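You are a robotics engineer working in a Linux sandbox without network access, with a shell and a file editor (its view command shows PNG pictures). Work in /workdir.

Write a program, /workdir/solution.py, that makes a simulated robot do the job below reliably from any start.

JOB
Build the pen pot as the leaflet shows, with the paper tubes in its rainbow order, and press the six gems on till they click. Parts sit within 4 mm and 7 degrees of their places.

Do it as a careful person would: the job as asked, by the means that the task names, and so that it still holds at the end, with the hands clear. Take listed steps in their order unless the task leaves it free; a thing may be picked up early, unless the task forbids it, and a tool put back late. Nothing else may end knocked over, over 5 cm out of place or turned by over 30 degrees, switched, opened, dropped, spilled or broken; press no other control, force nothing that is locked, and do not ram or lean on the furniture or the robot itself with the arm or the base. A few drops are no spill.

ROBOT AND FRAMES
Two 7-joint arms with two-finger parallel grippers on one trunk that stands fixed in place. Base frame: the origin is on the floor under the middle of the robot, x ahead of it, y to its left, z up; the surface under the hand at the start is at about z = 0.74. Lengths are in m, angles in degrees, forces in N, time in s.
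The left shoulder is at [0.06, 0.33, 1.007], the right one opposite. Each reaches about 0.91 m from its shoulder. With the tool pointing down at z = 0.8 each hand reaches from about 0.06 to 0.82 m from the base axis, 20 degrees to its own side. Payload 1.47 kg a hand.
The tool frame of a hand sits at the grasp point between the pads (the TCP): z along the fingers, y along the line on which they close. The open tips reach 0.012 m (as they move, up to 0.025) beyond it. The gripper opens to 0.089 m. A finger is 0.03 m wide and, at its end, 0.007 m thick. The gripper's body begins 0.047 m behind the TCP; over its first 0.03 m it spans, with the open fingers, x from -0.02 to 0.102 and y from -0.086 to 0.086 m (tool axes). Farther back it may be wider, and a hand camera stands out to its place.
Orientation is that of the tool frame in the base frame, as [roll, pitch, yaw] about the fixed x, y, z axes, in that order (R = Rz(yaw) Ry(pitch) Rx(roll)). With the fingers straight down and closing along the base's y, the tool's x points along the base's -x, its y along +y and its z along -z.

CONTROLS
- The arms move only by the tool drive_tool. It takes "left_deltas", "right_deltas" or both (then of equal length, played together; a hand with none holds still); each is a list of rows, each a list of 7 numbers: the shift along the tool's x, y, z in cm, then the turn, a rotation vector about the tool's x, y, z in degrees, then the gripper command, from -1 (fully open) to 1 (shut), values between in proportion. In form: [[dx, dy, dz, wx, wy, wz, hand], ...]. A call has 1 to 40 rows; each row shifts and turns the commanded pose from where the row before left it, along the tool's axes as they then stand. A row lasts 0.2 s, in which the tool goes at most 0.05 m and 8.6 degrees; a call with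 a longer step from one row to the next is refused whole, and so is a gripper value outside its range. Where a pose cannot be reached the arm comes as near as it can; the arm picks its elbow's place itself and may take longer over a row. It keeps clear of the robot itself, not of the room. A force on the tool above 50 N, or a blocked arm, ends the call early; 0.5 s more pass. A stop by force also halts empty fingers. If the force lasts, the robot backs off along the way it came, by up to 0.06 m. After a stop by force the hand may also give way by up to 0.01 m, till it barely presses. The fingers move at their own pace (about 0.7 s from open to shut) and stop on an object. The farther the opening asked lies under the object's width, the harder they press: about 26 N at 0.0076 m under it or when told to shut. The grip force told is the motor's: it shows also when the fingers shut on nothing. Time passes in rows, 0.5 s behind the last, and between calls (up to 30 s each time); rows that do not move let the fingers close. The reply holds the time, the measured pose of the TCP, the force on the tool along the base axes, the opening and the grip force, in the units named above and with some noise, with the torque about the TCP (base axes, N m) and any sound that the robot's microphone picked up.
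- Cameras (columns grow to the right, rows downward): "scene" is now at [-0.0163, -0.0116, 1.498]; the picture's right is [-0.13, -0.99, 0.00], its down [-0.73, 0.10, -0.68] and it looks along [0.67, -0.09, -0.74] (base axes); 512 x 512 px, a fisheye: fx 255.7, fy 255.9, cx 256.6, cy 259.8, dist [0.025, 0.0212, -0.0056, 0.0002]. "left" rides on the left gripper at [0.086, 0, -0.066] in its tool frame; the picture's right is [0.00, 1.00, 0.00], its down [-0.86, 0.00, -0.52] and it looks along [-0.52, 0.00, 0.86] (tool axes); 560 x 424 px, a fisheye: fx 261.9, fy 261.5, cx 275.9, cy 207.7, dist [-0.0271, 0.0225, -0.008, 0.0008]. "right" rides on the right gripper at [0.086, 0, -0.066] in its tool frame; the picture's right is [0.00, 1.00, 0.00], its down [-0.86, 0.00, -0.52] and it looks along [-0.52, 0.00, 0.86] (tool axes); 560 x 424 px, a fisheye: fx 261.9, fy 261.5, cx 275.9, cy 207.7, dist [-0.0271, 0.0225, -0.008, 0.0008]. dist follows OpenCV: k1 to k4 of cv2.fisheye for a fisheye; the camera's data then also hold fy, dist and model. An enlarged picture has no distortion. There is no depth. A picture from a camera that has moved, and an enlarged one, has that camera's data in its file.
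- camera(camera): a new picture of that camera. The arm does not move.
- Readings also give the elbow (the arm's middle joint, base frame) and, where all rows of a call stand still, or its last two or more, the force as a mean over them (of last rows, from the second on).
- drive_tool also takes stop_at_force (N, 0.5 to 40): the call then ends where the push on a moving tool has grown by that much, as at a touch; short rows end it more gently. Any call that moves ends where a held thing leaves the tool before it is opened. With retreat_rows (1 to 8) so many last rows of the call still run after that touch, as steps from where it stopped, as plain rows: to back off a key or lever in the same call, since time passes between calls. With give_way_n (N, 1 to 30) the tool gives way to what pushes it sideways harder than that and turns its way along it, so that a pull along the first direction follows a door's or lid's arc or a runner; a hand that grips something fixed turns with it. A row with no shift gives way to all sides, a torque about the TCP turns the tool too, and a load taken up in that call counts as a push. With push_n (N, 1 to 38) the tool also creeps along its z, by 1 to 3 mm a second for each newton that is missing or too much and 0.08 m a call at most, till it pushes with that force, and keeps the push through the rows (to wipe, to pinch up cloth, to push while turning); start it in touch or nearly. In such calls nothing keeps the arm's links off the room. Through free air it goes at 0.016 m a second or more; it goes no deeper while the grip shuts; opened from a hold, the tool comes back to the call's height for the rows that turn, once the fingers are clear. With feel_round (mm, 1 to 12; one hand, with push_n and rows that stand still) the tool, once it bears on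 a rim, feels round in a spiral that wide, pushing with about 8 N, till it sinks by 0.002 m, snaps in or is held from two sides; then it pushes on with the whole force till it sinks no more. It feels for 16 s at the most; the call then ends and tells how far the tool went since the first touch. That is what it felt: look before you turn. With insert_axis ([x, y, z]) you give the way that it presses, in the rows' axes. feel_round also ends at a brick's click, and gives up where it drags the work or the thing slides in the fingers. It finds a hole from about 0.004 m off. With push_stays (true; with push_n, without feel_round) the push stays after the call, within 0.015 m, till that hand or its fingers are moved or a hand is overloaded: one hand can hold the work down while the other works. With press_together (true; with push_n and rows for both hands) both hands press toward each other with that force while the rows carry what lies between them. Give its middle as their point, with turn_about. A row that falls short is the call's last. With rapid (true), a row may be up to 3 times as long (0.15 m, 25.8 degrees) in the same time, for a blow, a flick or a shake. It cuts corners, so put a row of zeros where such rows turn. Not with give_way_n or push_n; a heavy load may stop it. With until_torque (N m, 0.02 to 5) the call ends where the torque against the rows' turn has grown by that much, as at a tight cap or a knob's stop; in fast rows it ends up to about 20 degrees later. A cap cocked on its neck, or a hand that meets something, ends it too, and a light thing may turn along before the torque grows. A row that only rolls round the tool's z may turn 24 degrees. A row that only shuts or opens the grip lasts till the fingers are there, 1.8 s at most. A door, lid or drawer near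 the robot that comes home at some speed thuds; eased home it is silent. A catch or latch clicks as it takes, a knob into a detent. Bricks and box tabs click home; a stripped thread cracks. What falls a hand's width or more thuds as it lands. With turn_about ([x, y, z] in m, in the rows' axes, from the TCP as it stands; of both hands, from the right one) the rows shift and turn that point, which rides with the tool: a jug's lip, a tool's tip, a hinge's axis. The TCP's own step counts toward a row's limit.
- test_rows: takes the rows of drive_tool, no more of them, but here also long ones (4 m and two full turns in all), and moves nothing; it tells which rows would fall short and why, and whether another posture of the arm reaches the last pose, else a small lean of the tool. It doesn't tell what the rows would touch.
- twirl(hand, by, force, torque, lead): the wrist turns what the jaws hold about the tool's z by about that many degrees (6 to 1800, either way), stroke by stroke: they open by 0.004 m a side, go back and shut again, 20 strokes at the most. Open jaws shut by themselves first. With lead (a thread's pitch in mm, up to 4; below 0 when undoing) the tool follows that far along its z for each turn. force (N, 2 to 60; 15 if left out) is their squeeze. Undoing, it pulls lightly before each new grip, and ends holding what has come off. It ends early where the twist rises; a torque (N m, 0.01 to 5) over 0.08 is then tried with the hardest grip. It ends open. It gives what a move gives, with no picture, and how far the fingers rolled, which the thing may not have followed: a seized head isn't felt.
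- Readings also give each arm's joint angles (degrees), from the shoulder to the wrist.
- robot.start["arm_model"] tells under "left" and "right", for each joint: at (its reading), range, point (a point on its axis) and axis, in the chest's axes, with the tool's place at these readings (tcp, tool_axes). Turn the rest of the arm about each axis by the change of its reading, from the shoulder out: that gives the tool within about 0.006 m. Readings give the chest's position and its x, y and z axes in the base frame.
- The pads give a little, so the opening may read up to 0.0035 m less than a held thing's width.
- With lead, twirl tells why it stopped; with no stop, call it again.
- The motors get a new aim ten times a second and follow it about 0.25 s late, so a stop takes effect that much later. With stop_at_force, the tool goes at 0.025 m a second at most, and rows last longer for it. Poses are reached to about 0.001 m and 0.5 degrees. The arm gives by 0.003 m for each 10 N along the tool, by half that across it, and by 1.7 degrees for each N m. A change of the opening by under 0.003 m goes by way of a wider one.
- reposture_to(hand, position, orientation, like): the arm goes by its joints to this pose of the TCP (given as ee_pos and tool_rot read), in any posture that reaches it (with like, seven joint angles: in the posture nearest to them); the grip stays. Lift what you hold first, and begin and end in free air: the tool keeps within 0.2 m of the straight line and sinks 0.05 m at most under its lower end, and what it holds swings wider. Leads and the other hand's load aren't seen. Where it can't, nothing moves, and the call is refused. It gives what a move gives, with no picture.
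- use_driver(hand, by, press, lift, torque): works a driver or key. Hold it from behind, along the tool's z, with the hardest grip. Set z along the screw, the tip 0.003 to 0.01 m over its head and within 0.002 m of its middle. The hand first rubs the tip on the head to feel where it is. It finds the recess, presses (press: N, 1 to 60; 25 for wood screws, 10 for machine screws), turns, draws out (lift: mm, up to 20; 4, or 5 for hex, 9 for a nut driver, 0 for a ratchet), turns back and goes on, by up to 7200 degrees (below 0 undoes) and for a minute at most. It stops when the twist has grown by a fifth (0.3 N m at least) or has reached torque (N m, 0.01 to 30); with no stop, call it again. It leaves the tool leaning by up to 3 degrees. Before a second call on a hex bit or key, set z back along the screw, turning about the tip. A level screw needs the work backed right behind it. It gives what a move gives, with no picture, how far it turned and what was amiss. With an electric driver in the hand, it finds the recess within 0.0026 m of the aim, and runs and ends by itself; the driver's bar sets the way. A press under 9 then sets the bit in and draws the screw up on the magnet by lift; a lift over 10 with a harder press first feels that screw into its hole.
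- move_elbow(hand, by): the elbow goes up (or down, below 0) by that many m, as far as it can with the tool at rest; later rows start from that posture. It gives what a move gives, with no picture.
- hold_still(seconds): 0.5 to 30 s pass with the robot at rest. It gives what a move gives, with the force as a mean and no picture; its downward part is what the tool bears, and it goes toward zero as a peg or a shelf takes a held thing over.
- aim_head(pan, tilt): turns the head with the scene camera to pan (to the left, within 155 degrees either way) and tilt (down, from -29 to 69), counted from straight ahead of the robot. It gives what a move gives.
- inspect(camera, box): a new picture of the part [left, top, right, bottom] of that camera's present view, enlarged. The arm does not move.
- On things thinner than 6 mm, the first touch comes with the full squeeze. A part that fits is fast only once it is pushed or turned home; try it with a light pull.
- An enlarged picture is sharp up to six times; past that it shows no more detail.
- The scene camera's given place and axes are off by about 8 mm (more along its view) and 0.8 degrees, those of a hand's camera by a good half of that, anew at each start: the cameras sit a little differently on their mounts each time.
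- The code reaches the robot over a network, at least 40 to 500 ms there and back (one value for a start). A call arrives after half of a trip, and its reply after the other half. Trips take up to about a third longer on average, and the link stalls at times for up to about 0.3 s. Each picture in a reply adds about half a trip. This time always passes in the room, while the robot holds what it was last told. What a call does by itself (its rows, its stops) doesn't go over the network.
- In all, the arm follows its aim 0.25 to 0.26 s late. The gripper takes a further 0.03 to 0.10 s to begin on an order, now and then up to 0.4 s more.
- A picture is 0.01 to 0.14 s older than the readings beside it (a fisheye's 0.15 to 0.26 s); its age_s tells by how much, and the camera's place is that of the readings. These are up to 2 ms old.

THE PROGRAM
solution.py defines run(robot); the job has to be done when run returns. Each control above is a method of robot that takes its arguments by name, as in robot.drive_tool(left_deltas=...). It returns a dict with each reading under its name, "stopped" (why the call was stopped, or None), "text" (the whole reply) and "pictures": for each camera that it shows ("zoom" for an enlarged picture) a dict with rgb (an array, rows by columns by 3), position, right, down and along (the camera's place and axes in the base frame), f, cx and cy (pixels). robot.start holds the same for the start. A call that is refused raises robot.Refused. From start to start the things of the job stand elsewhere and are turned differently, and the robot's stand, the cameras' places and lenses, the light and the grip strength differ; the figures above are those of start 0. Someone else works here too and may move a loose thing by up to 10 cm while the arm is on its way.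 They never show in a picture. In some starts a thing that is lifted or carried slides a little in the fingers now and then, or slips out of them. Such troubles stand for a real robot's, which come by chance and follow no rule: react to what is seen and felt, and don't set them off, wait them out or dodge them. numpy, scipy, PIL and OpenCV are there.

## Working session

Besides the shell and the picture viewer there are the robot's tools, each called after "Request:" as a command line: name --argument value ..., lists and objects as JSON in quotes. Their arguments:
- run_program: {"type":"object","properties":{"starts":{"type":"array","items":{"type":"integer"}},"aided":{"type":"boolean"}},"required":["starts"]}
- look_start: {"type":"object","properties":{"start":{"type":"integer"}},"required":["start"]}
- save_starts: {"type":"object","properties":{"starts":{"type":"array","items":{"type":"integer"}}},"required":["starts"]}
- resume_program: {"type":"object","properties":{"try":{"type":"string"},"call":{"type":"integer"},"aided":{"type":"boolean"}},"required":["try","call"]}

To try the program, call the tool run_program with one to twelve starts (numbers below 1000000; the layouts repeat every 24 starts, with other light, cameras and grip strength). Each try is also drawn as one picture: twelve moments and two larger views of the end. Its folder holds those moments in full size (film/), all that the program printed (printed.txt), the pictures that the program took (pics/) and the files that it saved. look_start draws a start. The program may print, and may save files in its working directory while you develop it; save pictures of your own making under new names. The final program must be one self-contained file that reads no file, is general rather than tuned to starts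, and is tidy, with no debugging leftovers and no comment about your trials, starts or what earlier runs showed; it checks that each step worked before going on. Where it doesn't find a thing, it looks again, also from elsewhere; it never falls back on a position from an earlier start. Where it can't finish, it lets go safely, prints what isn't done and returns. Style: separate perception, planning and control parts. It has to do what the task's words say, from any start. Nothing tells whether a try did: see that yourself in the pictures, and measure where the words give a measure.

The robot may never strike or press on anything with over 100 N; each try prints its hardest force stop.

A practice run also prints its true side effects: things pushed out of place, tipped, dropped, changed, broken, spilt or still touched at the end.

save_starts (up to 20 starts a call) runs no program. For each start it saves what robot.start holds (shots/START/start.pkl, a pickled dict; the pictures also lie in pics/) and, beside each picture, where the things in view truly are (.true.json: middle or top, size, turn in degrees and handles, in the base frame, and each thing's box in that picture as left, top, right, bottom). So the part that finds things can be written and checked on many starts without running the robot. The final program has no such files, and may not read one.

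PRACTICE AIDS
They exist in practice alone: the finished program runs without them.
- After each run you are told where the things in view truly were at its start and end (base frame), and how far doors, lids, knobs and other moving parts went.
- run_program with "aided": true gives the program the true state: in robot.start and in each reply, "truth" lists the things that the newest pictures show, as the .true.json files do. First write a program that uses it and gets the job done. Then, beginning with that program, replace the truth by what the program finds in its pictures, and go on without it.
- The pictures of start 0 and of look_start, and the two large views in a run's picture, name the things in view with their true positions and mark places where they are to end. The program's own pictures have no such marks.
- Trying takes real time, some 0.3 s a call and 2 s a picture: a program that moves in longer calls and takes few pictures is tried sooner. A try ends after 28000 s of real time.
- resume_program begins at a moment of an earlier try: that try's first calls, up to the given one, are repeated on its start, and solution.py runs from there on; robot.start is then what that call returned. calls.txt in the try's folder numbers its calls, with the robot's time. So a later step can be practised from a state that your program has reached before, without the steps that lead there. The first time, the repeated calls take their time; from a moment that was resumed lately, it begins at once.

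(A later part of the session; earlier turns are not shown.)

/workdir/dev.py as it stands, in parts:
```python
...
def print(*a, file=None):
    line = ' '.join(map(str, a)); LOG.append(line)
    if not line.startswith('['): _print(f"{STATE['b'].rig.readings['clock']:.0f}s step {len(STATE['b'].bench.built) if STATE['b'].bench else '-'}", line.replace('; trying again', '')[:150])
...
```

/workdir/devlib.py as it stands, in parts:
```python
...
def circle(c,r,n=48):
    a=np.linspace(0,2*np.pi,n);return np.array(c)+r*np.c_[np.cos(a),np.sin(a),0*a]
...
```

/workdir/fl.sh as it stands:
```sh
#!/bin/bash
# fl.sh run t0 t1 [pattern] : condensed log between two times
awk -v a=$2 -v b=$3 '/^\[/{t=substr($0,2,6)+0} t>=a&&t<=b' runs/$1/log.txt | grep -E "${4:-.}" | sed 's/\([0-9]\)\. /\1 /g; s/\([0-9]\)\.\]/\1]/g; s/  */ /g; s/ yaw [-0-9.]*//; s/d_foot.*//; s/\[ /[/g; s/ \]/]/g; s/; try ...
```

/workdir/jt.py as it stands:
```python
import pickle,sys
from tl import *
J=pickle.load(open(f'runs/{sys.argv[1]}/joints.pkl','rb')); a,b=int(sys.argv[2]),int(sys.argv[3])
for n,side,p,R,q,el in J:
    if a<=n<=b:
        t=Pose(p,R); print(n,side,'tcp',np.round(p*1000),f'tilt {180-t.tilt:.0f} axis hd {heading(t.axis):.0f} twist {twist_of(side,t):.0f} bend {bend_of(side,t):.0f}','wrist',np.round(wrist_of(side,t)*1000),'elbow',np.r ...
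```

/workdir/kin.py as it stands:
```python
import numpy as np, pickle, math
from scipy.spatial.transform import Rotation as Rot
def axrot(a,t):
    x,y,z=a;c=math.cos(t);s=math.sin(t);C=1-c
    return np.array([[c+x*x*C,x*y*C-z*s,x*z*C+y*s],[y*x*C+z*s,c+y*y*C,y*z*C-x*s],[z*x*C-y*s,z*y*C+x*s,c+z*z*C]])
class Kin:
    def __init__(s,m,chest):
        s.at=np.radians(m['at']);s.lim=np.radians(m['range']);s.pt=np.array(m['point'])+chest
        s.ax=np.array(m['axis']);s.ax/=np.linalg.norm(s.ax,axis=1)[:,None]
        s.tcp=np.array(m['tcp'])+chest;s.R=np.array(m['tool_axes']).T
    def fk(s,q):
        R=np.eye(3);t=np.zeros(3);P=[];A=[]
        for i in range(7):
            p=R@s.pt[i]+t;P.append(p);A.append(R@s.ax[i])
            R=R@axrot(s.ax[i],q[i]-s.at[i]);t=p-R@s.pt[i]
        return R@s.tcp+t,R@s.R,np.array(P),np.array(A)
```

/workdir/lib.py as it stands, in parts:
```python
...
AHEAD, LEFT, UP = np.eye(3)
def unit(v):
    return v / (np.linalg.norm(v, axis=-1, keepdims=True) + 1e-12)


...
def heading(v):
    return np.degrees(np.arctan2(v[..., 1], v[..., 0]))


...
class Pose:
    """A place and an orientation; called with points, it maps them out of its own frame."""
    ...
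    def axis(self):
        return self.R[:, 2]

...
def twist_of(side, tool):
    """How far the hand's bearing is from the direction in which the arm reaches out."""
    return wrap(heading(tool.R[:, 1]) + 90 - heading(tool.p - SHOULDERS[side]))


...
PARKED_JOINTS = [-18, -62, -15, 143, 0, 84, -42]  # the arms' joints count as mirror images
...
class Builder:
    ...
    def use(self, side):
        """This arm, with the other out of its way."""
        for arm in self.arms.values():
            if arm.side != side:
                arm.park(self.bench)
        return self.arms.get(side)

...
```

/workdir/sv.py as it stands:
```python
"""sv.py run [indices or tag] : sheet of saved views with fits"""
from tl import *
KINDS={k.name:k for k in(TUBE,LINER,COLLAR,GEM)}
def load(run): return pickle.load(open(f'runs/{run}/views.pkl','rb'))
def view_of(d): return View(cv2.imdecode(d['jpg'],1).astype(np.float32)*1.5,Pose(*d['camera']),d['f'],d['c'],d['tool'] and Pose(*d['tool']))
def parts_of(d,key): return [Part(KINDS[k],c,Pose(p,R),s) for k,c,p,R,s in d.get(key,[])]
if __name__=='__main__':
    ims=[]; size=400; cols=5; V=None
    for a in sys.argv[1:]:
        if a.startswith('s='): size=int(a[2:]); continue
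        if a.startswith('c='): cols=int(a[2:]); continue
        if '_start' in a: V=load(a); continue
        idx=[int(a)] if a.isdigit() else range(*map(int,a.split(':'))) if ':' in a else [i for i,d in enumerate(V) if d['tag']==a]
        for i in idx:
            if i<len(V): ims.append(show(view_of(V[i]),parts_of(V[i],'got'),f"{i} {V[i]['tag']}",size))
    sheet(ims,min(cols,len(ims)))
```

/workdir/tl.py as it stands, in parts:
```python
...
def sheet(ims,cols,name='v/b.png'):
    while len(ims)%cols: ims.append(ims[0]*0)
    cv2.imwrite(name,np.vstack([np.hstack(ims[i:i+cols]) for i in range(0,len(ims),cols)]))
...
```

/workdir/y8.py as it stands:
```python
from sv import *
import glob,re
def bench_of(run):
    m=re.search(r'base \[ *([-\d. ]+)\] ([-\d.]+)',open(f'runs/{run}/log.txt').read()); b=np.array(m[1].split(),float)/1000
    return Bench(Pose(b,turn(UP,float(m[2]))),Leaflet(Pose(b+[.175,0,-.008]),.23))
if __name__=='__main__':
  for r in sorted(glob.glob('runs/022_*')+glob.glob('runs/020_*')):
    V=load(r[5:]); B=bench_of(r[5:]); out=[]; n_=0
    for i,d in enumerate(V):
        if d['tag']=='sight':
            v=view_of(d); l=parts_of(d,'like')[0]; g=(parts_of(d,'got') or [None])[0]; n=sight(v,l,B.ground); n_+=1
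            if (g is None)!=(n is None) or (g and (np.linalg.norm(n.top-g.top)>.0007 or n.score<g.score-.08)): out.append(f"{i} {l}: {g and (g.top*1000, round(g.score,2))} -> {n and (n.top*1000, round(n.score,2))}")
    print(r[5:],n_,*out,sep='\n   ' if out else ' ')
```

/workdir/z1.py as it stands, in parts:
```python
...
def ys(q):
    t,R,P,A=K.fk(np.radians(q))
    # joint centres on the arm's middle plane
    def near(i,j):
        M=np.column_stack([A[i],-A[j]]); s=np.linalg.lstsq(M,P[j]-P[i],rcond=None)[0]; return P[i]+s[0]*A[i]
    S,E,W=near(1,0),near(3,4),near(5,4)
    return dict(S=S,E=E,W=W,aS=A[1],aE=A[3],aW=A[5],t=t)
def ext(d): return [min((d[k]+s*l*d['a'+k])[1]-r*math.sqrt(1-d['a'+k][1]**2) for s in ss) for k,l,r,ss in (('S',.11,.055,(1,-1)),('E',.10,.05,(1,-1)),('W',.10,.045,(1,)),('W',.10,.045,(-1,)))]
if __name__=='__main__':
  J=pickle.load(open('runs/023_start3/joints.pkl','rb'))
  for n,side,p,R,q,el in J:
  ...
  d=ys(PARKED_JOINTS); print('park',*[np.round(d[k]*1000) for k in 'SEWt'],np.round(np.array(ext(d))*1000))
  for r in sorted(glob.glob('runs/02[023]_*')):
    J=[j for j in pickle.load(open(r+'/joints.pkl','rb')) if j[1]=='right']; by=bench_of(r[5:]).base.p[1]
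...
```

```bash
cd /workdir && cat > z2.py <<'E'
from z1 import *
import matplotlib; matplotlib.use('Agg'); import matplotlib.pyplot as plt
rows=[]
for r in sorted(glob.glob('runs/02[023]_*')):
    J=[j for j in pickle.load(open(r+'/joints.pkl','rb')) if j[1]=='right']; by=bench_of(r[5:]).base.p[1]
    for n,side,p,R,q,el in J:
        d=ys(q); t=Pose(p,R); u=unit(d['W']-d['S']); up=unit(UP-(UP@u)*u); out=np.cross(u,up)
        e=d['E']-d['S']; sw=np.degrees(np.arctan2(e@out,e@up))
        side_lean=np.degrees(np.arcsin(t.axis@-out))
        rows.append((sw,twist_of(side,t),side_lean,d['W'][1],d['E'][1],ext(d)[1],heading(u),q[0],q[2],q[4],q[6],by-.62,np.linalg.norm(d['W']-d['S'])))
A=np.array(rows); np.save('/tmp/A.npy',A)
f,ax=plt.subplots(1,4,figsize=(17,4.2))
for a,(i,j,c,l) in zip(ax,((1,0,6,'twist/swivel c=heading'),(2,0,6,'side lean/swivel'),(6,0,1,'heading/swivel c=twist'),(3,5,0,'wrist y/elbow extent c=swivel'))):
    s=a.scatter(A[:,i],A[:,j],c=A[:,c],s=4,cmap='jet'); a.set_title(l); plt.colorbar(s)
plt.tight_layout(); plt.savefig('v/b.png',dpi=90)
print(np.round(np.degrees(K.lim)))
E
python z2.py
```

```text
Traceback (most recent call last):
  File "/workdir/z2.py", line 2, in <module>
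    import matplotlib; matplotlib.use('Agg'); import matplotlib.pyplot as plt
    ^^^^^^^^^^^^^^^^^
ModuleNotFoundError: No module named 'matplotlib'
```

View /workdir/v/b.png

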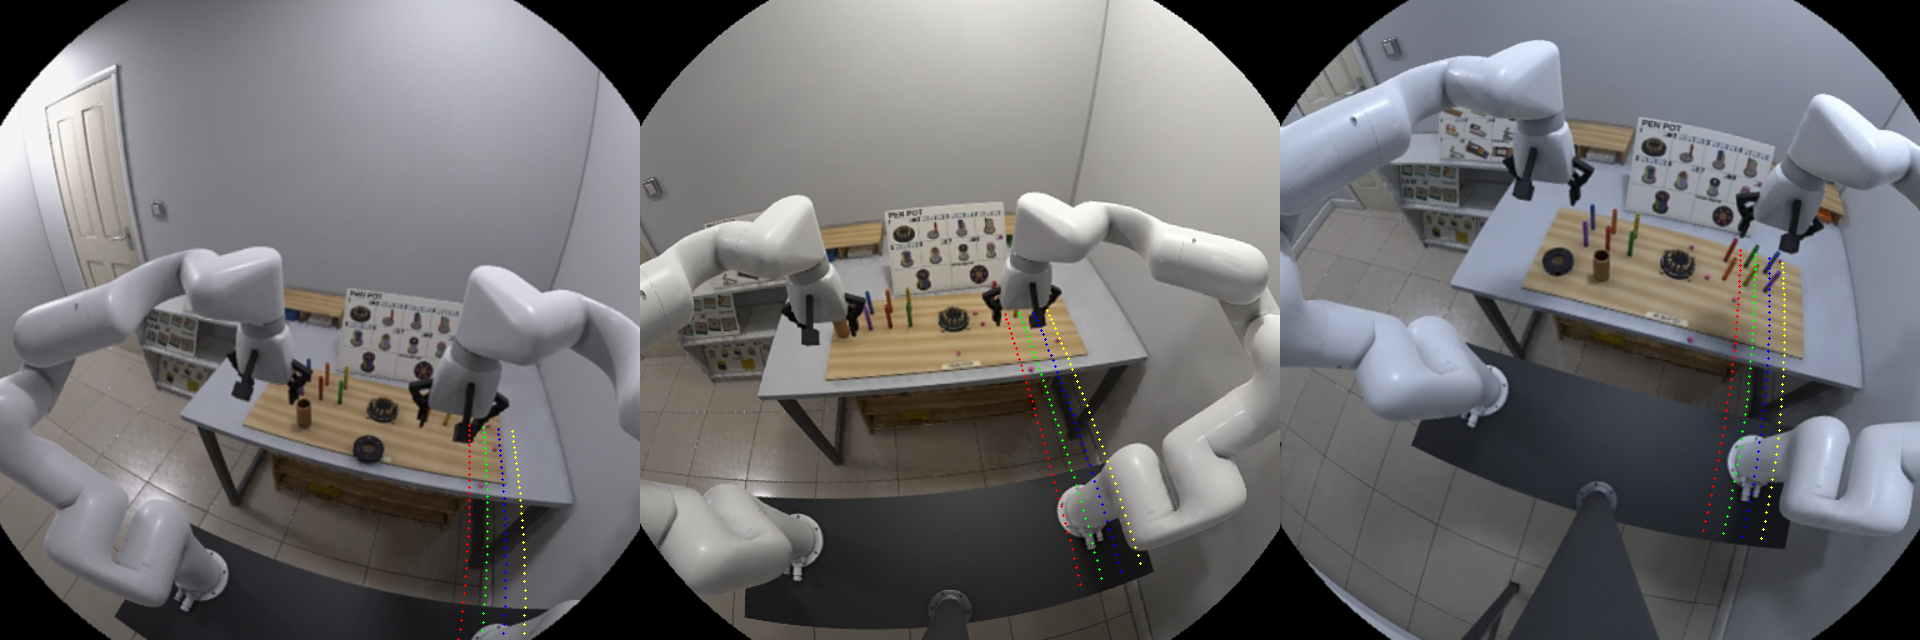

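```bash
cd /workdir && cat >> tl.py <<'E'
def scatter(x,y,c,title,size=430):
    im=np.full((size,size,3),255,np.uint8); n=lambda v:(v-v.min())/(np.ptp(v)+1e-9)
    col=cv2.applyColorMap((n(c)*255).astype(np.uint8)[:,None],cv2.COLORMAP_JET)[:,0]
    for a,b,k in zip(n(x),n(y),col): cv2.circle(im,(int(10+a*(size-20)),int(size-10-b*(size-55))),2,tuple(map(int,k)),-1)
    cv2.putText(im,title,(3,14),0,.45,(0,0,0)); cv2.putText(im,f'x {x.min():.3g}..{x.max():.3g} y {y.min():.3g}..{y.max():.3g} c {c.min():.3g}..{c.max():.3g}',(3,32),0,.42,(0,0,0)); return im
E
python - <<'E'
s=open('z2.py').read()
s=s.replace("import matplotlib; matplotlib.use('Agg'); import matplotlib.pyplot as plt\n","")
s=s[:s.index("f,ax=")]+"""sheet([scatter(A[:,i],A[:,j],A[:,c],l) for i,j,c,l in ((1,0,6,'twist/swivel c=heading'),(2,0,6,'side lean/swivel'),(6,0,1,'heading/swivel c=twist'),(3,5,0,'wrist y/elbow extent c=swivel'))],4)
print(np.round(np.degrees(K.lim)).tolist())
"""
open('z2.py','w').write(s)
E
python z2.py
```

```text
[[-175.0, 175.0], [-116.0, 118.0], [-175.0, 175.0], [-3.0, 181.0], [-175.0, 175.0], [-95.0, 178.0], [-175.0, 175.0]]
```

View /workdir/v/b.png

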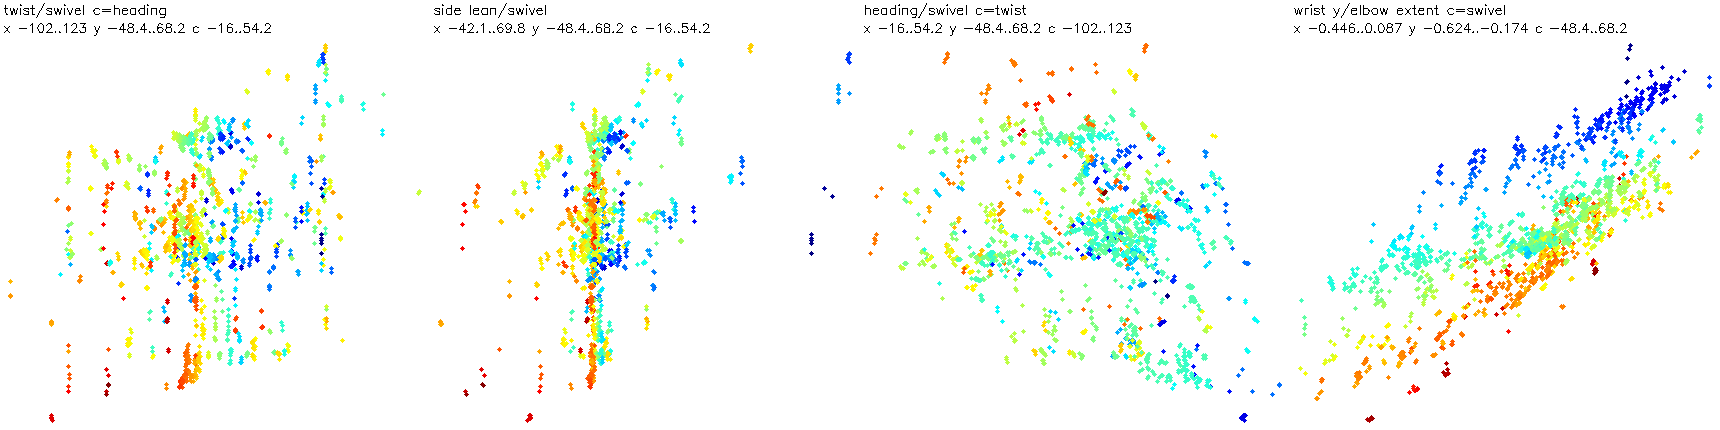

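```bash
cd /workdir && cat > z3.py <<'E'
from z1 import *
def swivel(q):
    d=ys(q); u=unit(d['W']-d['S']); up=unit(UP-(UP@u)*u); out=np.cross(u,up); e=d['E']-d['S']; return np.degrees(np.arctan2(e@out,e@up))
if __name__=='__main__':
  print('park',swivel(PARKED_JOINTS))
  for r,a,b in (('020_start9',0,125),('022_start4',295,332),('022_start0',20,125),('023_start3',590,625)):
    J=[j for j in pickle.load(open('runs/'+r+'/joints.pkl','rb')) if j[1]=='right' and a<=j[0]<=b]; last=None; out=[]
    for n,side,p,R,q,el in J:
        s=swivel(q); t=Pose(p,R)
        if last is None or abs(s-last)>4: out.append(f'#{n}:{s:.0f}(y{p[1]*1000:.0f} tw{twist_of(side,t):.0f} t{180-t.tilt:.0f} q1 {q[0]:.0f} q2 {q[1]:.0f} q3 {q[2]:.0f})'); last=s
    print(r,*out)
E
python z3.py
```

```text
park 38.466903079222874
020_start9 #21:35(y38 tw-70 t15 q1 20 q2 61 q3 40) #23:24(y61 tw-49 t40 q1 14 q2 42 q3 38) #25:39(y30 tw0 t25 q1 -8 q2 53 q3 52) #27:62(y25 tw71 t15 q1 2 q2 75 q3 66) #29:47(y40 tw-0 t5 q1 12 q2 70 q3 50) #32:59(y115 tw40 t24 q1 7 q2 70 q3 65) #38:63(y-110 tw68 t24 q1 -46 q2 62 q3 83)
022_start4 #295:22(y-22 tw3 t18 q1 -2 q2 39 q3 37) #298:10(y-321 tw0 t20 q1 -30 q2 18 q3 32) #304:26(y-330 tw71 t0 q1 -32 q2 43 q3 40) #311:63(y-128 tw70 t70 q1 -59 q2 64 q3 79) #319:13(y-109 tw23 t12 q1 -10 q2 23 q3 34)
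022_start0 #21:29(y-84 tw-70 t15 q1 1 q2 47 q3 40) #23:18(y-78 tw-49 t40 q1 -1 q2 29 q3 38) #25:31(y-113 tw-0 t25 q1 -28 q2 38 q3 55) #27:57(y-124 tw71 t15 q1 -26 q2 66 q3 67) #29:40(y-108 tw-0 t5 q1 -13 q2 56 q3 50) #38:35(y-149 tw-1 t18 q1 -29 q2 37 q3 61) #54:39(y-144 tw-1 t11 q1 -19 q2 49 q3 54)
023_start3 #599:9(y-58 tw-0 t20 q1 2 q2 21 q3 26) #605:23(y-65 tw71 t0 q1 -1 q2 44 q3 35) #612:53(y-78 tw66 t70 q1 -50 q2 56 q3 73)
```

```bash
cd /workdir && ./fl.sh 023_start3 790 820 | cut -c1-140; ./fl.sh 023_start7 530 1310 "DROP|fallen|plan.*tilts|plan.*None|took|trying|>>|STEP|sight|held" | cut -c1-135 | head -70
```

```text
[791 #423] guarded from [0 0.5 13.8] to [-0.4 0.2 -0.6] F [-0.9, -0.4, 0.4] twist 7
[794 #426] v97 at purple tube foot[710 71.5 762] top[711 71.2 857] tilt 0.3 sc 0.83 d_top[1.1 0.4 2.1] 
[794 #426] STEP 6 red tube foot[766 -67.1 754] top[677 -34.6 754] tilt 90.0 sc 0.78
[803 #431] v98 notice 14 NEW red tube[708 -39.7]:0.75 GONE red tube[722 -50.8]L:0.78
[803 #431] plan 0.0s picks 157 right cost 1.3 tool tilt 24 twist -9 direct
[806 #433] v99 sight None 
[817 #440] v102 fallen x3 red tube foot[724 -37.1 695] top[692 -47 784] tilt 20.7 sc 0.33 d_top[-15.2 -7.3 -58.6] 
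[817 #440] plan 0.1s picks 21 right cost 9.4 tool tilt 15 twist 53 to tilts [0, 180]
[530 #317] v78 sight liner foot[443 142 747] top[443 142 841] tilt 0.0 sc 0.96 d_top[-2 1.4 -0] 
[535 #319] took left twist -19 lean 6 open 0.0426 direct
[538 #320] DROPPED liner in row 9/12 near [-1.5 -0.4 130]
the liner slipped out of the fingers
the right arm did not get through: it fell short
[561 #339] STEP 12 liner foot[441 57.3 747] top[441 57.3 841] tilt 0.0 sc 0.45
[578 #347] v84 fallen x3 liner foot[481 80.6 769] top[519 -5.3 769] tilt 89.8 sc 0.66 d_top[40.2 -86.4 0.4] 
[578 #347] plan 3.0s picks 1586 left cost 1.9 tool tilt 5 twist -36 to tilts [90]
[606 #351] took left twist -36 lean 5 open 0.0421 ASIDE
[608 #353] v85 held liner foot[453 190 897] top[478 100 897] tilt 89.5 sc 0.72 d_top[0.5 1 -0.6] 
[614 #355] >> [' 16 (left hand): touch
[617 #357] STEP 12 liner foot[452 190 767] top[476 99.8 768] tilt 89.8 sc 0.72
[624 #362] v87 sight None 
[637 #369] v90 fallen x3 liner foot[452 193 769] top[476 102 769] tilt 89.7 sc 0.74 d_top[4.4 -53.3 -72.1] 
[637 #369] plan 5.0s picks 3590 left cost 2.9 tool tilt 30 twist -50 to tilts [0]
[672 #375] took left twist -49 lean -30 open 0.0416 ASIDE
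[677 #377] v91 held liner foot[424 -303 875] top[422 -306 969] tilt 2.1 sc 0.67 d_top[-0.9 -1.3 -1.8] 
[681 #379] v92 held liner foot[463 145 876] top[464 145 970] tilt 0.3 sc 0.67 d_top[0 -0.1 -0.2] 
[690 #384] v93 sight None 
[690 #384] STEP 12 liner foot[465 145 741] top[465 145 835] tilt 0.0 sc 1.00
[699 #389] v95 sight None 
[711 #396] v98 fallen x3 liner foot[465 145 839] top[465 145 745] tilt 179 sc 0.82 d_top[-1.1 3.2 -96.8] 
[711 #396] plan 7.5s picks 4719 left cost 3.3 tool tilt 55 twist -76 to tilts [90]
[747 #402] took left twist -76 lean 55 open 0.0427 ASIDE
[751 #404] v99 held liner foot[465 98.6 898] top[466 192 898] tilt 90.0 sc 0.97 d_top[-0.1 0.6 0.1] 
[757 #406] >> [' 15 (left hand): touch
[759 #408] STEP 12 liner foot[464 97.6 769] top[464 191 769] tilt 90.0 sc 0.97
[777 #417] v103 fallen x3 liner foot[464 187 769] top[463 93.9 768] tilt 90.6 sc 0.67 d_top[1.4 -94.1 -0.5] 
[777 #417] plan 9.0s picks 3459 left cost 3.1 tool tilt 40 twist 117 to tilts [0]
[813 #423] took left twist 117 lean 40 open 0.0422 ASIDE
[818 #425] v104 held liner foot[463 144 873] top[464 144 967] tilt 0.3 sc 0.77 d_top[0.2 0 -3.3] 
[824 #427] >> [' 16 (left hand): touch
[826 #430] v105 sight None 
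[826 #430] STEP 12 liner foot[465 145 745] top[465 145 839] tilt 0.0 sc 1.00
[835 #435] v107 sight None 
[848 #442] v110 fallen x3 liner foot[464 144 839] top[464 144 745] tilt 179 sc 0.78 d_top[-5.3 -1.2 -96.5] 
[848 #442] plan 11.8s picks 4657 left cost 4.0 tool tilt 30 twist 57 to tilts [90]
[885 #447] took left twist 58 lean -30 open 0.0414 ASIDE
[893 #449] v111 held liner foot[498 178 897] top[432 111 894] tilt 91.6 sc 0.81 d_top[-0 -0.1 -4.2] 
[895 #451] v112 held liner foot[498 177 898] top[431 111 898] tilt 90.2 sc 0.81 d_top[0 0.1 -0] 
[901 #453] >> [' 16 (left hand): touch
[903 #455] STEP 12 liner foot[498 178 767] top[432 112 767] tilt 90.1 sc 0.81
[921 #464] v116 fallen x3 liner foot[434 113 768] top[500 180 768] tilt 90.2 sc 0.70 d_top[-0.7 -1.6 -1.2] 
[921 #464] plan 8.7s picks 3111 left cost 4.1 tool tilt 40 twist -113 to tilts [0]
[962 #470] took left twist -113 lean 40 open 0.0418 ASIDE
[967 #472] v117 held liner foot[464 148 874] top[465 146 968] tilt 1.3 sc 0.73 d_top[-0.2 -0.5 -2.3] 
[969 #474] v118 held liner foot[465 146 877] top[464 146 971] tilt 0.2 sc 0.68 d_top[-0.1 0 -0.1] 
[975 #476] >> [' 17 (left hand): touch
[978 #479] v119 sight None 
[978 #479] STEP 12 liner foot[464 145 745] top[464 145 839] tilt 0.0 sc 1.00
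[986 #484] v121 sight None 
[999 #491] v124 fallen x3 liner foot[464 145 838] top[464 145 744] tilt 179 sc 0.78 d_top[-5.3 0.2 -96.9] 
[999 #491] plan 9.6s picks 4738 left cost 4.0 tool tilt 30 twist 25 to tilts [90]
[1035 #497] took left twist 25 lean -30 open 0.0415 ASIDE
[1042 #498] >> ['heard: thud']
[1042 #499] v125 held liner foot[498 177 883] top[433 112 902] tilt 78.2 sc 0.25 d_top[0.9 1.2 3.2] 
[1043 #500] >> [' 1 (left hand): the held thing left the tool; the commanded p']
the liner slipped out of the fingers
[1057 #514] STEP 12 liner foot[435 124 769] top[507 184 769] tilt 90.0 sc 0.67
[1074 #522] v131 fallen x3 liner foot[434 120 769] top[507 179 769] tilt 90.0 sc 0.65 d_top[2.1 -1.2 0.2] 
[1074 #522] plan 5.7s picks 2825 left cost 5.8 tool tilt 30 twist 59 to tilts [0]
[1102 #528] took left twist 59 lean -30 open 0.0421 ASIDE
[1109 #530] v132 held liner foot[465 145 869] top[464 146 963] tilt 0.7 sc 0.65 d_top[-0.1 -0.5 -7] 
[1113 #532] v133 held liner foot[427 -304 879] top[426 -304 973] tilt 0.2 sc 0.68 d_top[0 0.1 0] 
[1120 #534] >> [' 18 (left hand): touch
[1122 #537] v134 sight None 
[1122 #537] STEP 12 liner foot[425 -306 741] top[425 -306 835] tilt 0.0 sc 1.00
[1133 #544] v136 sight None 
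[1147 #551] v139 fallen x3 liner foot[425 -305 744] top[425 -306 838] tilt 0.2 sc 0.69 d_top[-7 -1.8 -3] 
[1159 #557] took right twist 56 lean -0 open 0.0418 direct
```

```bash
cd /workdir && python sv.py 023_start7 82:86 93 96 99 101:104 105 134 139 140 141 023_start3 100:103 s=260 c=6; ./fl.sh 023_start7 1159 1310 "DROP|fallen|took|trying|>>|STEP|sight|held| at |guarded" | cut -c1-135 | head -40; python jt.py 023_start7 318 326
```

```text
[1159 #557] took right twist 56 lean -0 open 0.0418 direct
[1162 #559] v140 held liner foot[545 -54.2 877] top[545 -54.1 971] tilt 0.3 sc 0.50 d_top[0.2 -0.2 -0.2] 
[1173 #564] guarded from [-0.5 0.3 85.3] to [-0.3 0.9 -0.2] F [-0.7, 0.2, -0.5] twist 15
the liner is not in its place
[1189 #581] STEP 13 collar foot[453 275 747] top[453 275 766] tilt 0.0 sc 0.99
[1196 #585] v145 sight collar foot[455 271 747] top[455 271 766] tilt 0.0 sc 0.84 d_top[-1.7 -0.4 0] 
[1201 #588] took left twist -25 lean -0 open 0.0315 direct
[1205 #589] >> ['heard: thud', ' 14 (left hand): the held thing left the tool; the commanded ']
the collar slipped out of the fingers
[1219 #603] STEP 13 collar foot[494 112 747] top[494 112 766] tilt 0.0 sc 0.99
[1228 #607] v149 sight None 
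the collar is not where it was seen
[1257 #628] STEP 13 collar foot[482 179 747] top[482 179 766] tilt 0.0 sc 0.99
[1268 #632] v153 sight collar foot[483 176 747] top[483 176 766] tilt 0.0 sc 0.86 d_top[-1.7 -1.2 0] 
[1272 #634] took left twist 17 lean -0 open 0.0314 direct
[1275 #636] v154 held collar foot[542 -55.7 877] top[542 -55.6 896] tilt 0.4 sc 0.70 d_top[-0.5 -1.1 0.1] 
[1279 #638] guarded from [-0 0.3 16.5] to [0.2 -1.9 1.5] F [-0.2, 0.0, 2.5] twist 28
[1282 #641] STEP 14 gem foot[425 45.9 747] top[425 45.9 760] tilt 0.0 sc 0.85
[1299 #645] v157 sight gem foot[424 45.8 747] top[424 45.8 760] tilt 0.0 sc 0.92 d_top[-1.1 -0.3 0] 
[1303 #647] took left twist 23 lean 0 open 0.0146 direct
[1305 #648] >> ['heard: thud']
[1305 #648] DROPPED gem in row 7/12 near [1.4 -33.7 150]
the gem slipped out of the fingers
318 left tcp [442. 144. 854.] tilt 6 axis hd -42 twist -19 bend 34 wrist [ 355.  194. 1092.] elbow [  94.  309. 1301.] [ -4.  -2.  30. 141.   5.  35. -24.]
319 left tcp [442. 144. 854.] tilt 6 axis hd -42 twist -19 bend 34 wrist [ 354.  194. 1091.] elbow [  94.  309. 1301.] [ -4.  -2.  30. 141.   5.  35. -24.]
320 left tcp [542. -54. 984.] tilt 6 axis hd -45 twist -6 bend 66 wrist [ 465.   11. 1222.] elbow [ 227.  269. 1246.] [ 11.  28.  36.  84. -17.  68.   3.]
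321 left tcp [542. -54. 984.] tilt 6 axis hd -45 twist -6 bend 66 wrist [ 465.   11. 1222.] elbow [ 227.  269. 1246.] [ 11.  28.  36.  84. -17.  68.   3.]
322 left tcp [ 543.  -54. 1043.] tilt 6 axis hd -44 twist -6 bend 75 wrist [ 465.   11. 1281.] elbow [ 221.  263. 1248.] [ 13.  27.  36.  75. -16.  77.   2.]
324 right tcp [518. -67. 899.] tilt 11 axis hd 32 twist -0 bend 38 wrist [ 413. -129. 1127.] elbow [ 158. -306. 1289.] [ -3.  10.  34. 122.  -8.  39.   6.]
325 right tcp [517. -67. 899.] tilt 11 axis hd 31 twist -0 bend 38 wrist [ 412. -128. 1127.] elbow [ 158. -306. 1289.] [ -3.  10.  34. 122.  -8.  39.   6.]
326 right tcp [517. -67. 899.] tilt 11 axis hd 31 twist -0 bend 38 wrist [ 412. -128. 1127.] elbow [ 158. -306. 1289.] [ -3.  10.  34. 122.  -8.  39.   6.]
```

View /workdir/v/b.png

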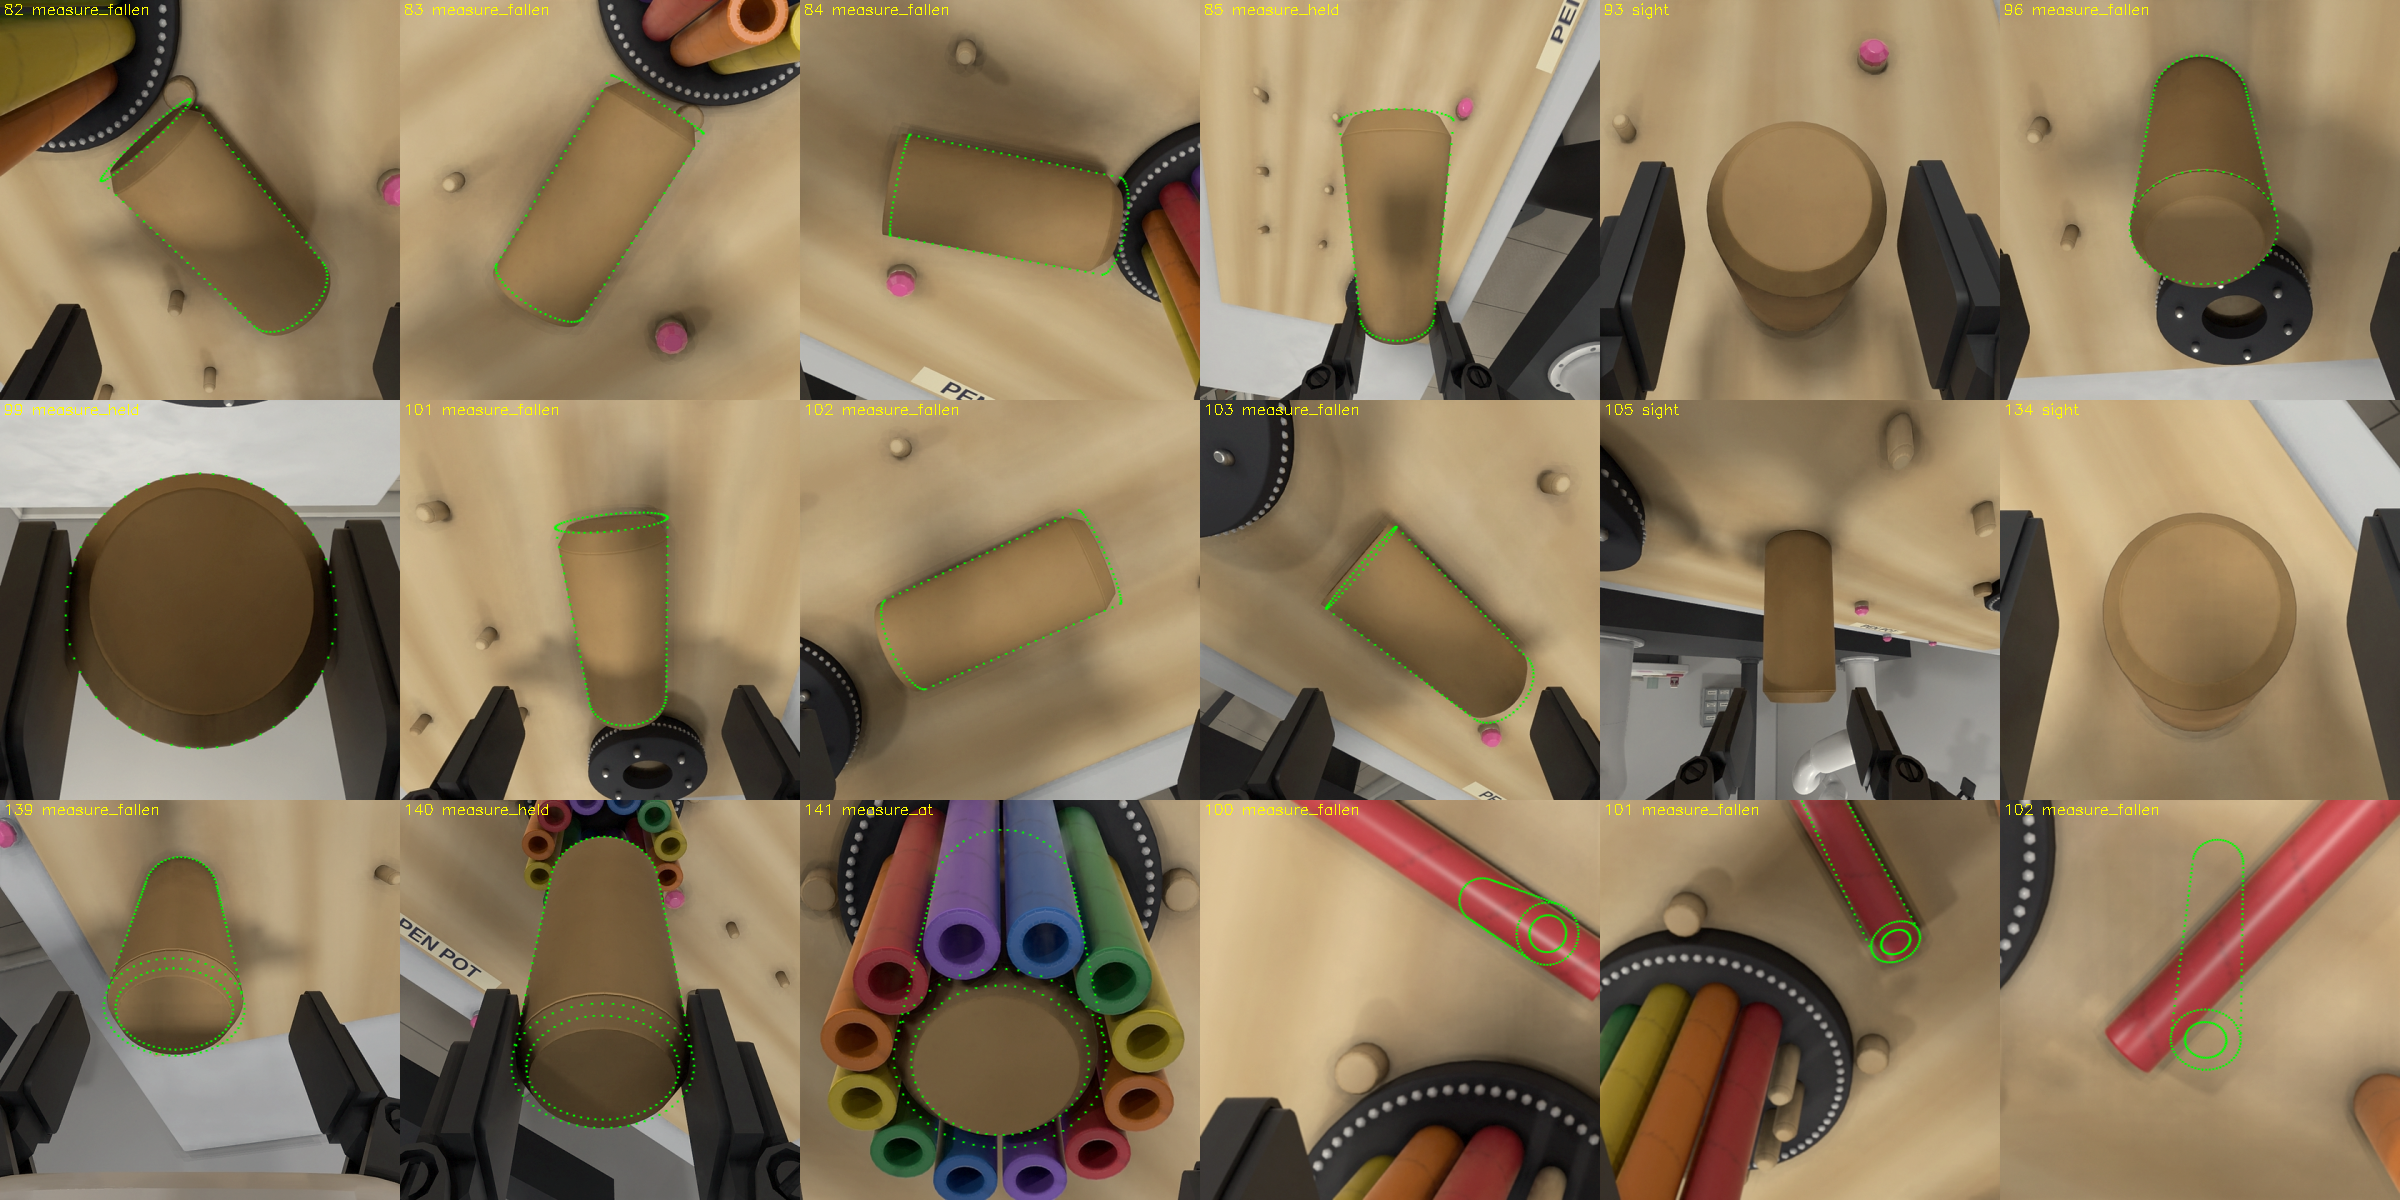

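```bash
cd /workdir && wc -l src/* && cat src/a_kit.py
```

```text
  230 src/a_kit.py
  681 src/b_perception.py
  524 src/c_planning.py
  188 src/d_control.py
  387 src/e_job.py
 2010 total
"""Build the pen pot: twelve paper tubes in rainbow order, the liner, the collar and six gems.

The head camera finds the parts, the hand cameras measure them. Every part is looked at before it is
gripped, again in the hand, and once more in its place. Lengths are in m and angles in degrees.

Sections: geometry, the kit, perception, planning, control, the job.
"""
import math
from collections import Counter
from contextlib import suppress
from copy import copy
from dataclasses import dataclass, replace
from functools import cached_property, lru_cache
from itertools import combinations, product

import cv2
import numpy as np
from scipy.spatial.transform import Rotation

# ======================================================================================================
# Geometry
# ======================================================================================================

AHEAD, LEFT, UP = np.eye(3)


def unit(v):
    return v / (np.linalg.norm(v, axis=-1, keepdims=True) + 1e-12)


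def dot(a, b):
    return np.sum(a * b, axis=-1, keepdims=True)


def wrap(angle, period=360):
    return (angle + period / 2) % period - period / 2


def turn(axis, angle):
    return cv2.Rodrigues(np.radians(angle) * np.asarray(axis, float))[0]


def turn_between(R, S):
    """The rotation vector that takes orientation R to S, in R's own axes."""
    return Rotation.from_matrix(R.T @ S).as_rotvec(degrees=True)


def heading(v):
    return np.degrees(np.arctan2(v[..., 1], v[..., 0]))


def toward(angle):
    a = np.radians(angle)
    return np.stack([np.cos(a), np.sin(a), np.zeros_like(a)], -1)


def apart(a, b):
    """Distance as seen from above."""
    return np.linalg.norm((a - b)[..., :2], axis=-1)


def ring(radius, height=0.0, count=48):
    return radius * toward(np.arange(count) * 360 / count) + height * UP


def angle_between(a, b):
    return math.degrees(math.acos(np.clip(unit(a) @ unit(b), -1, 1)))


def tipped_to(axis):
    """The least rotation that takes the vertical to this axis."""
    return turn(toward(heading(axis) + 90), angle_between(axis, UP))


class Pose:
    """A place and an orientation; called with points, it maps them out of its own frame."""

    def __init__(self, p=(0, 0, 0), R=np.eye(3)):
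        self.p, self.R = np.array(p, float), np.array(R, float)

    def __call__(self, points):
        return np.asarray(points, float) @ self.R.T + self.p

    def __matmul__(self, other):
        return Pose(self(other.p), self.R @ other.R)

    def inverse(self):
        return Pose(-self.p @ self.R, self.R.T)

    def shifted(self, by):
        return Pose(self.p + by, self.R)

    def nudged(self, step, axes=np.eye(3), pivot=None):
        """Shifted by step[:3] along the axes and turned by step[3:] about them."""
        pivot = self.p if pivot is None else pivot
        spin = turn(axes @ step[3:], 1)
        return Pose(pivot + spin @ (self.p - pivot) + axes @ step[:3], spin @ self.R)

    @property
    def axis(self):
        return self.R[:, 2]

    @property
    def tilt(self):
        return angle_between(self.axis, UP)


# ======================================================================================================
# The kit
# ======================================================================================================

@dataclass(frozen=True)
class Kind:
    """A round part. Its frame has the origin in the middle of its foot and z along its axis."""
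    name: str
    radius: float
    height: float
    bore: float
    profile: tuple  # (radius, height) of the circles that bound its outside, from the foot up

    @cached_property
    def hull(self):
        return np.vstack([ring(r, h, 24) for r, h in ((self.profile[0][0], 0), *self.profile[1:])])

    @cached_property
    def shell(self):
        """Points all over its wall and top."""
        wall = [(self.radius, h) for h in np.linspace(0, self.height, 2 + int(self.height / 0.012))]
        top = [(r, self.height) for r in np.arange(self.bore, self.radius - 0.004, 0.008)]
        return np.vstack([ring(r, h, 6 + int(r / 0.0015)) for r, h in wall + top])


TUBE = Kind("tube", 0.007, 0.095, 0.00415, ((0.007, 0), (0.007, 0.095)))
LINER = Kind("liner", 0.0215, 0.094, 0.018, ((0.0215, 0.003), (0.0215, 0.094)))
COLLAR = Kind("collar", 0.04375, 0.019, 0.0184, ((0.04375, 0), (0.04375, 0.019)))
GEM = Kind("gem", 0.007, 0.0125, 0.0, ((0.007, 0), (0.007, 0.0056), (0.007, 0.0089), (0.004, 0.0125)))
STORE_PEG = Kind("peg", 0.0035, 0.020, 0.0, ((0.0035, 0), (0.0035, 0.020)))
GEM_CUP, GEM_STONE = (np.vstack([ring(*circle, 24) for circle in GEM.profile[part]]) for part in np.s_[:2, 1:])

RAINBOW = ("red", "orange", "yellow", "green", "blue", "purple")
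FIRST_PEG = -90  # the leaflet starts with red on the right and goes anticlockwise; a stud lines up with it
STEPS = [(TUBE, colour) for colour in RAINBOW * 2] + [(LINER, "brown"), (COLLAR, "black")] + [(GEM, "pink")] * 6
COLLAR_STEP = STEPS.index((COLLAR, "black"))

# Heights are above the mat; dowels hold the base in its place on it.
MAT_THICKNESS, MAT_BOUNDS = 0.008, np.array([(-0.19, -0.40), (0.13, 0.40)])
BASE_RADIUS, BASE_HEIGHT = 0.050, 0.012
BEAD_CIRCLE, BEAD_HEIGHT, BEAD_COUNT = 0.046, 0.0134, 72
PEG_CIRCLE, PEG_HEIGHT = 0.0296, 0.036
RING_HEIGHT = BASE_HEIGHT + TUBE.height
COLLAR_SEAT = RING_HEIGHT - 0.011
STUD_CIRCLE, STUD_HEIGHT = 0.0315, 0.0045
STUDS = ring(STUD_CIRCLE, COLLAR.height, 6)
STUD_GLINTS = STUDS + 0.003 * UP
BASE_SHELL = np.vstack([ring(BASE_RADIUS, BASE_HEIGHT),
                        *(peg + ring(0.0035, PEG_HEIGHT, 6) for peg in ring(PEG_CIRCLE, 0, 12)),
                        *(dowel + ring(0.005, 0.009, 8) for dowel in ring(0.056, 0, 8)[1::2])])
MAT_RIM = np.vstack([np.linspace((x, y, 0), (u, v, 0), 150)
                     for (x, y), (u, v) in combinations(product(*MAT_BOUNDS.T), 2) if x == u or y == v])


@dataclass(eq=False)
class Part:
    kind: Kind
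    colour: str
    pose: Pose
    score: float = 0.0  # how well the picture bears it out, 0 to 1

    @property
    def middle(self):
        return self.pose((0, 0, self.kind.height / 2))

    @property
    def top(self):
        return self.pose((0, 0, self.kind.height))

    @property
    def hull(self):
        return self.pose(self.kind.hull)

    @property
    def lowest(self):
        return self.hull[:, 2].min()

    @property
    def stands(self):
        return self.pose.tilt < 20

    def surroundings(self, margin):
        return self.hull + margin * unit(self.hull - self.middle)

    def at(self, pose):
        return replace(self, pose=pose)

    def end_for_end(self):
        return self.at(self.pose @ Pose(self.kind.height * UP, turn(LEFT, 180)))

    def __str__(self):
        return f"{self.colour} tube" if self.kind is TUBE else self.kind.name


def part_about(kind, colour, middle, axis, score=0.0):
    return Part(kind, colour, Pose(middle - axis * kind.height / 2, tipped_to(axis)), score)


def rest_height(kind, axis):
    """How high the middle of such a part lies over a flat floor, with its axis pointing this way."""
    return -part_about(kind, "", np.zeros(3), axis).lowest


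@dataclass
class Leaflet:
    """The leaning board behind the work. Its frame lies at its foot, with x into it and y along it."""
    foot: Pose
    half_width: float
    SLOPE, HEIGHT = math.tan(math.radians(26)), 0.28

    def clearance(self, points):
        x, y, z = np.moveaxis(self.foot.inverse()(points), -1, 0)
        before = (z * self.SLOPE - x) / math.hypot(1, self.SLOPE)
        return np.maximum(np.maximum(before, np.abs(y) - self.half_width), z - self.HEIGHT)

    @property
    def corners(self):
        return self.foot([(z * self.SLOPE, y * self.half_width, z) for y in (-1, 1) for z in (0.01, self.HEIGHT)])


class Trouble(Exception):
    """A step did not work."""
```

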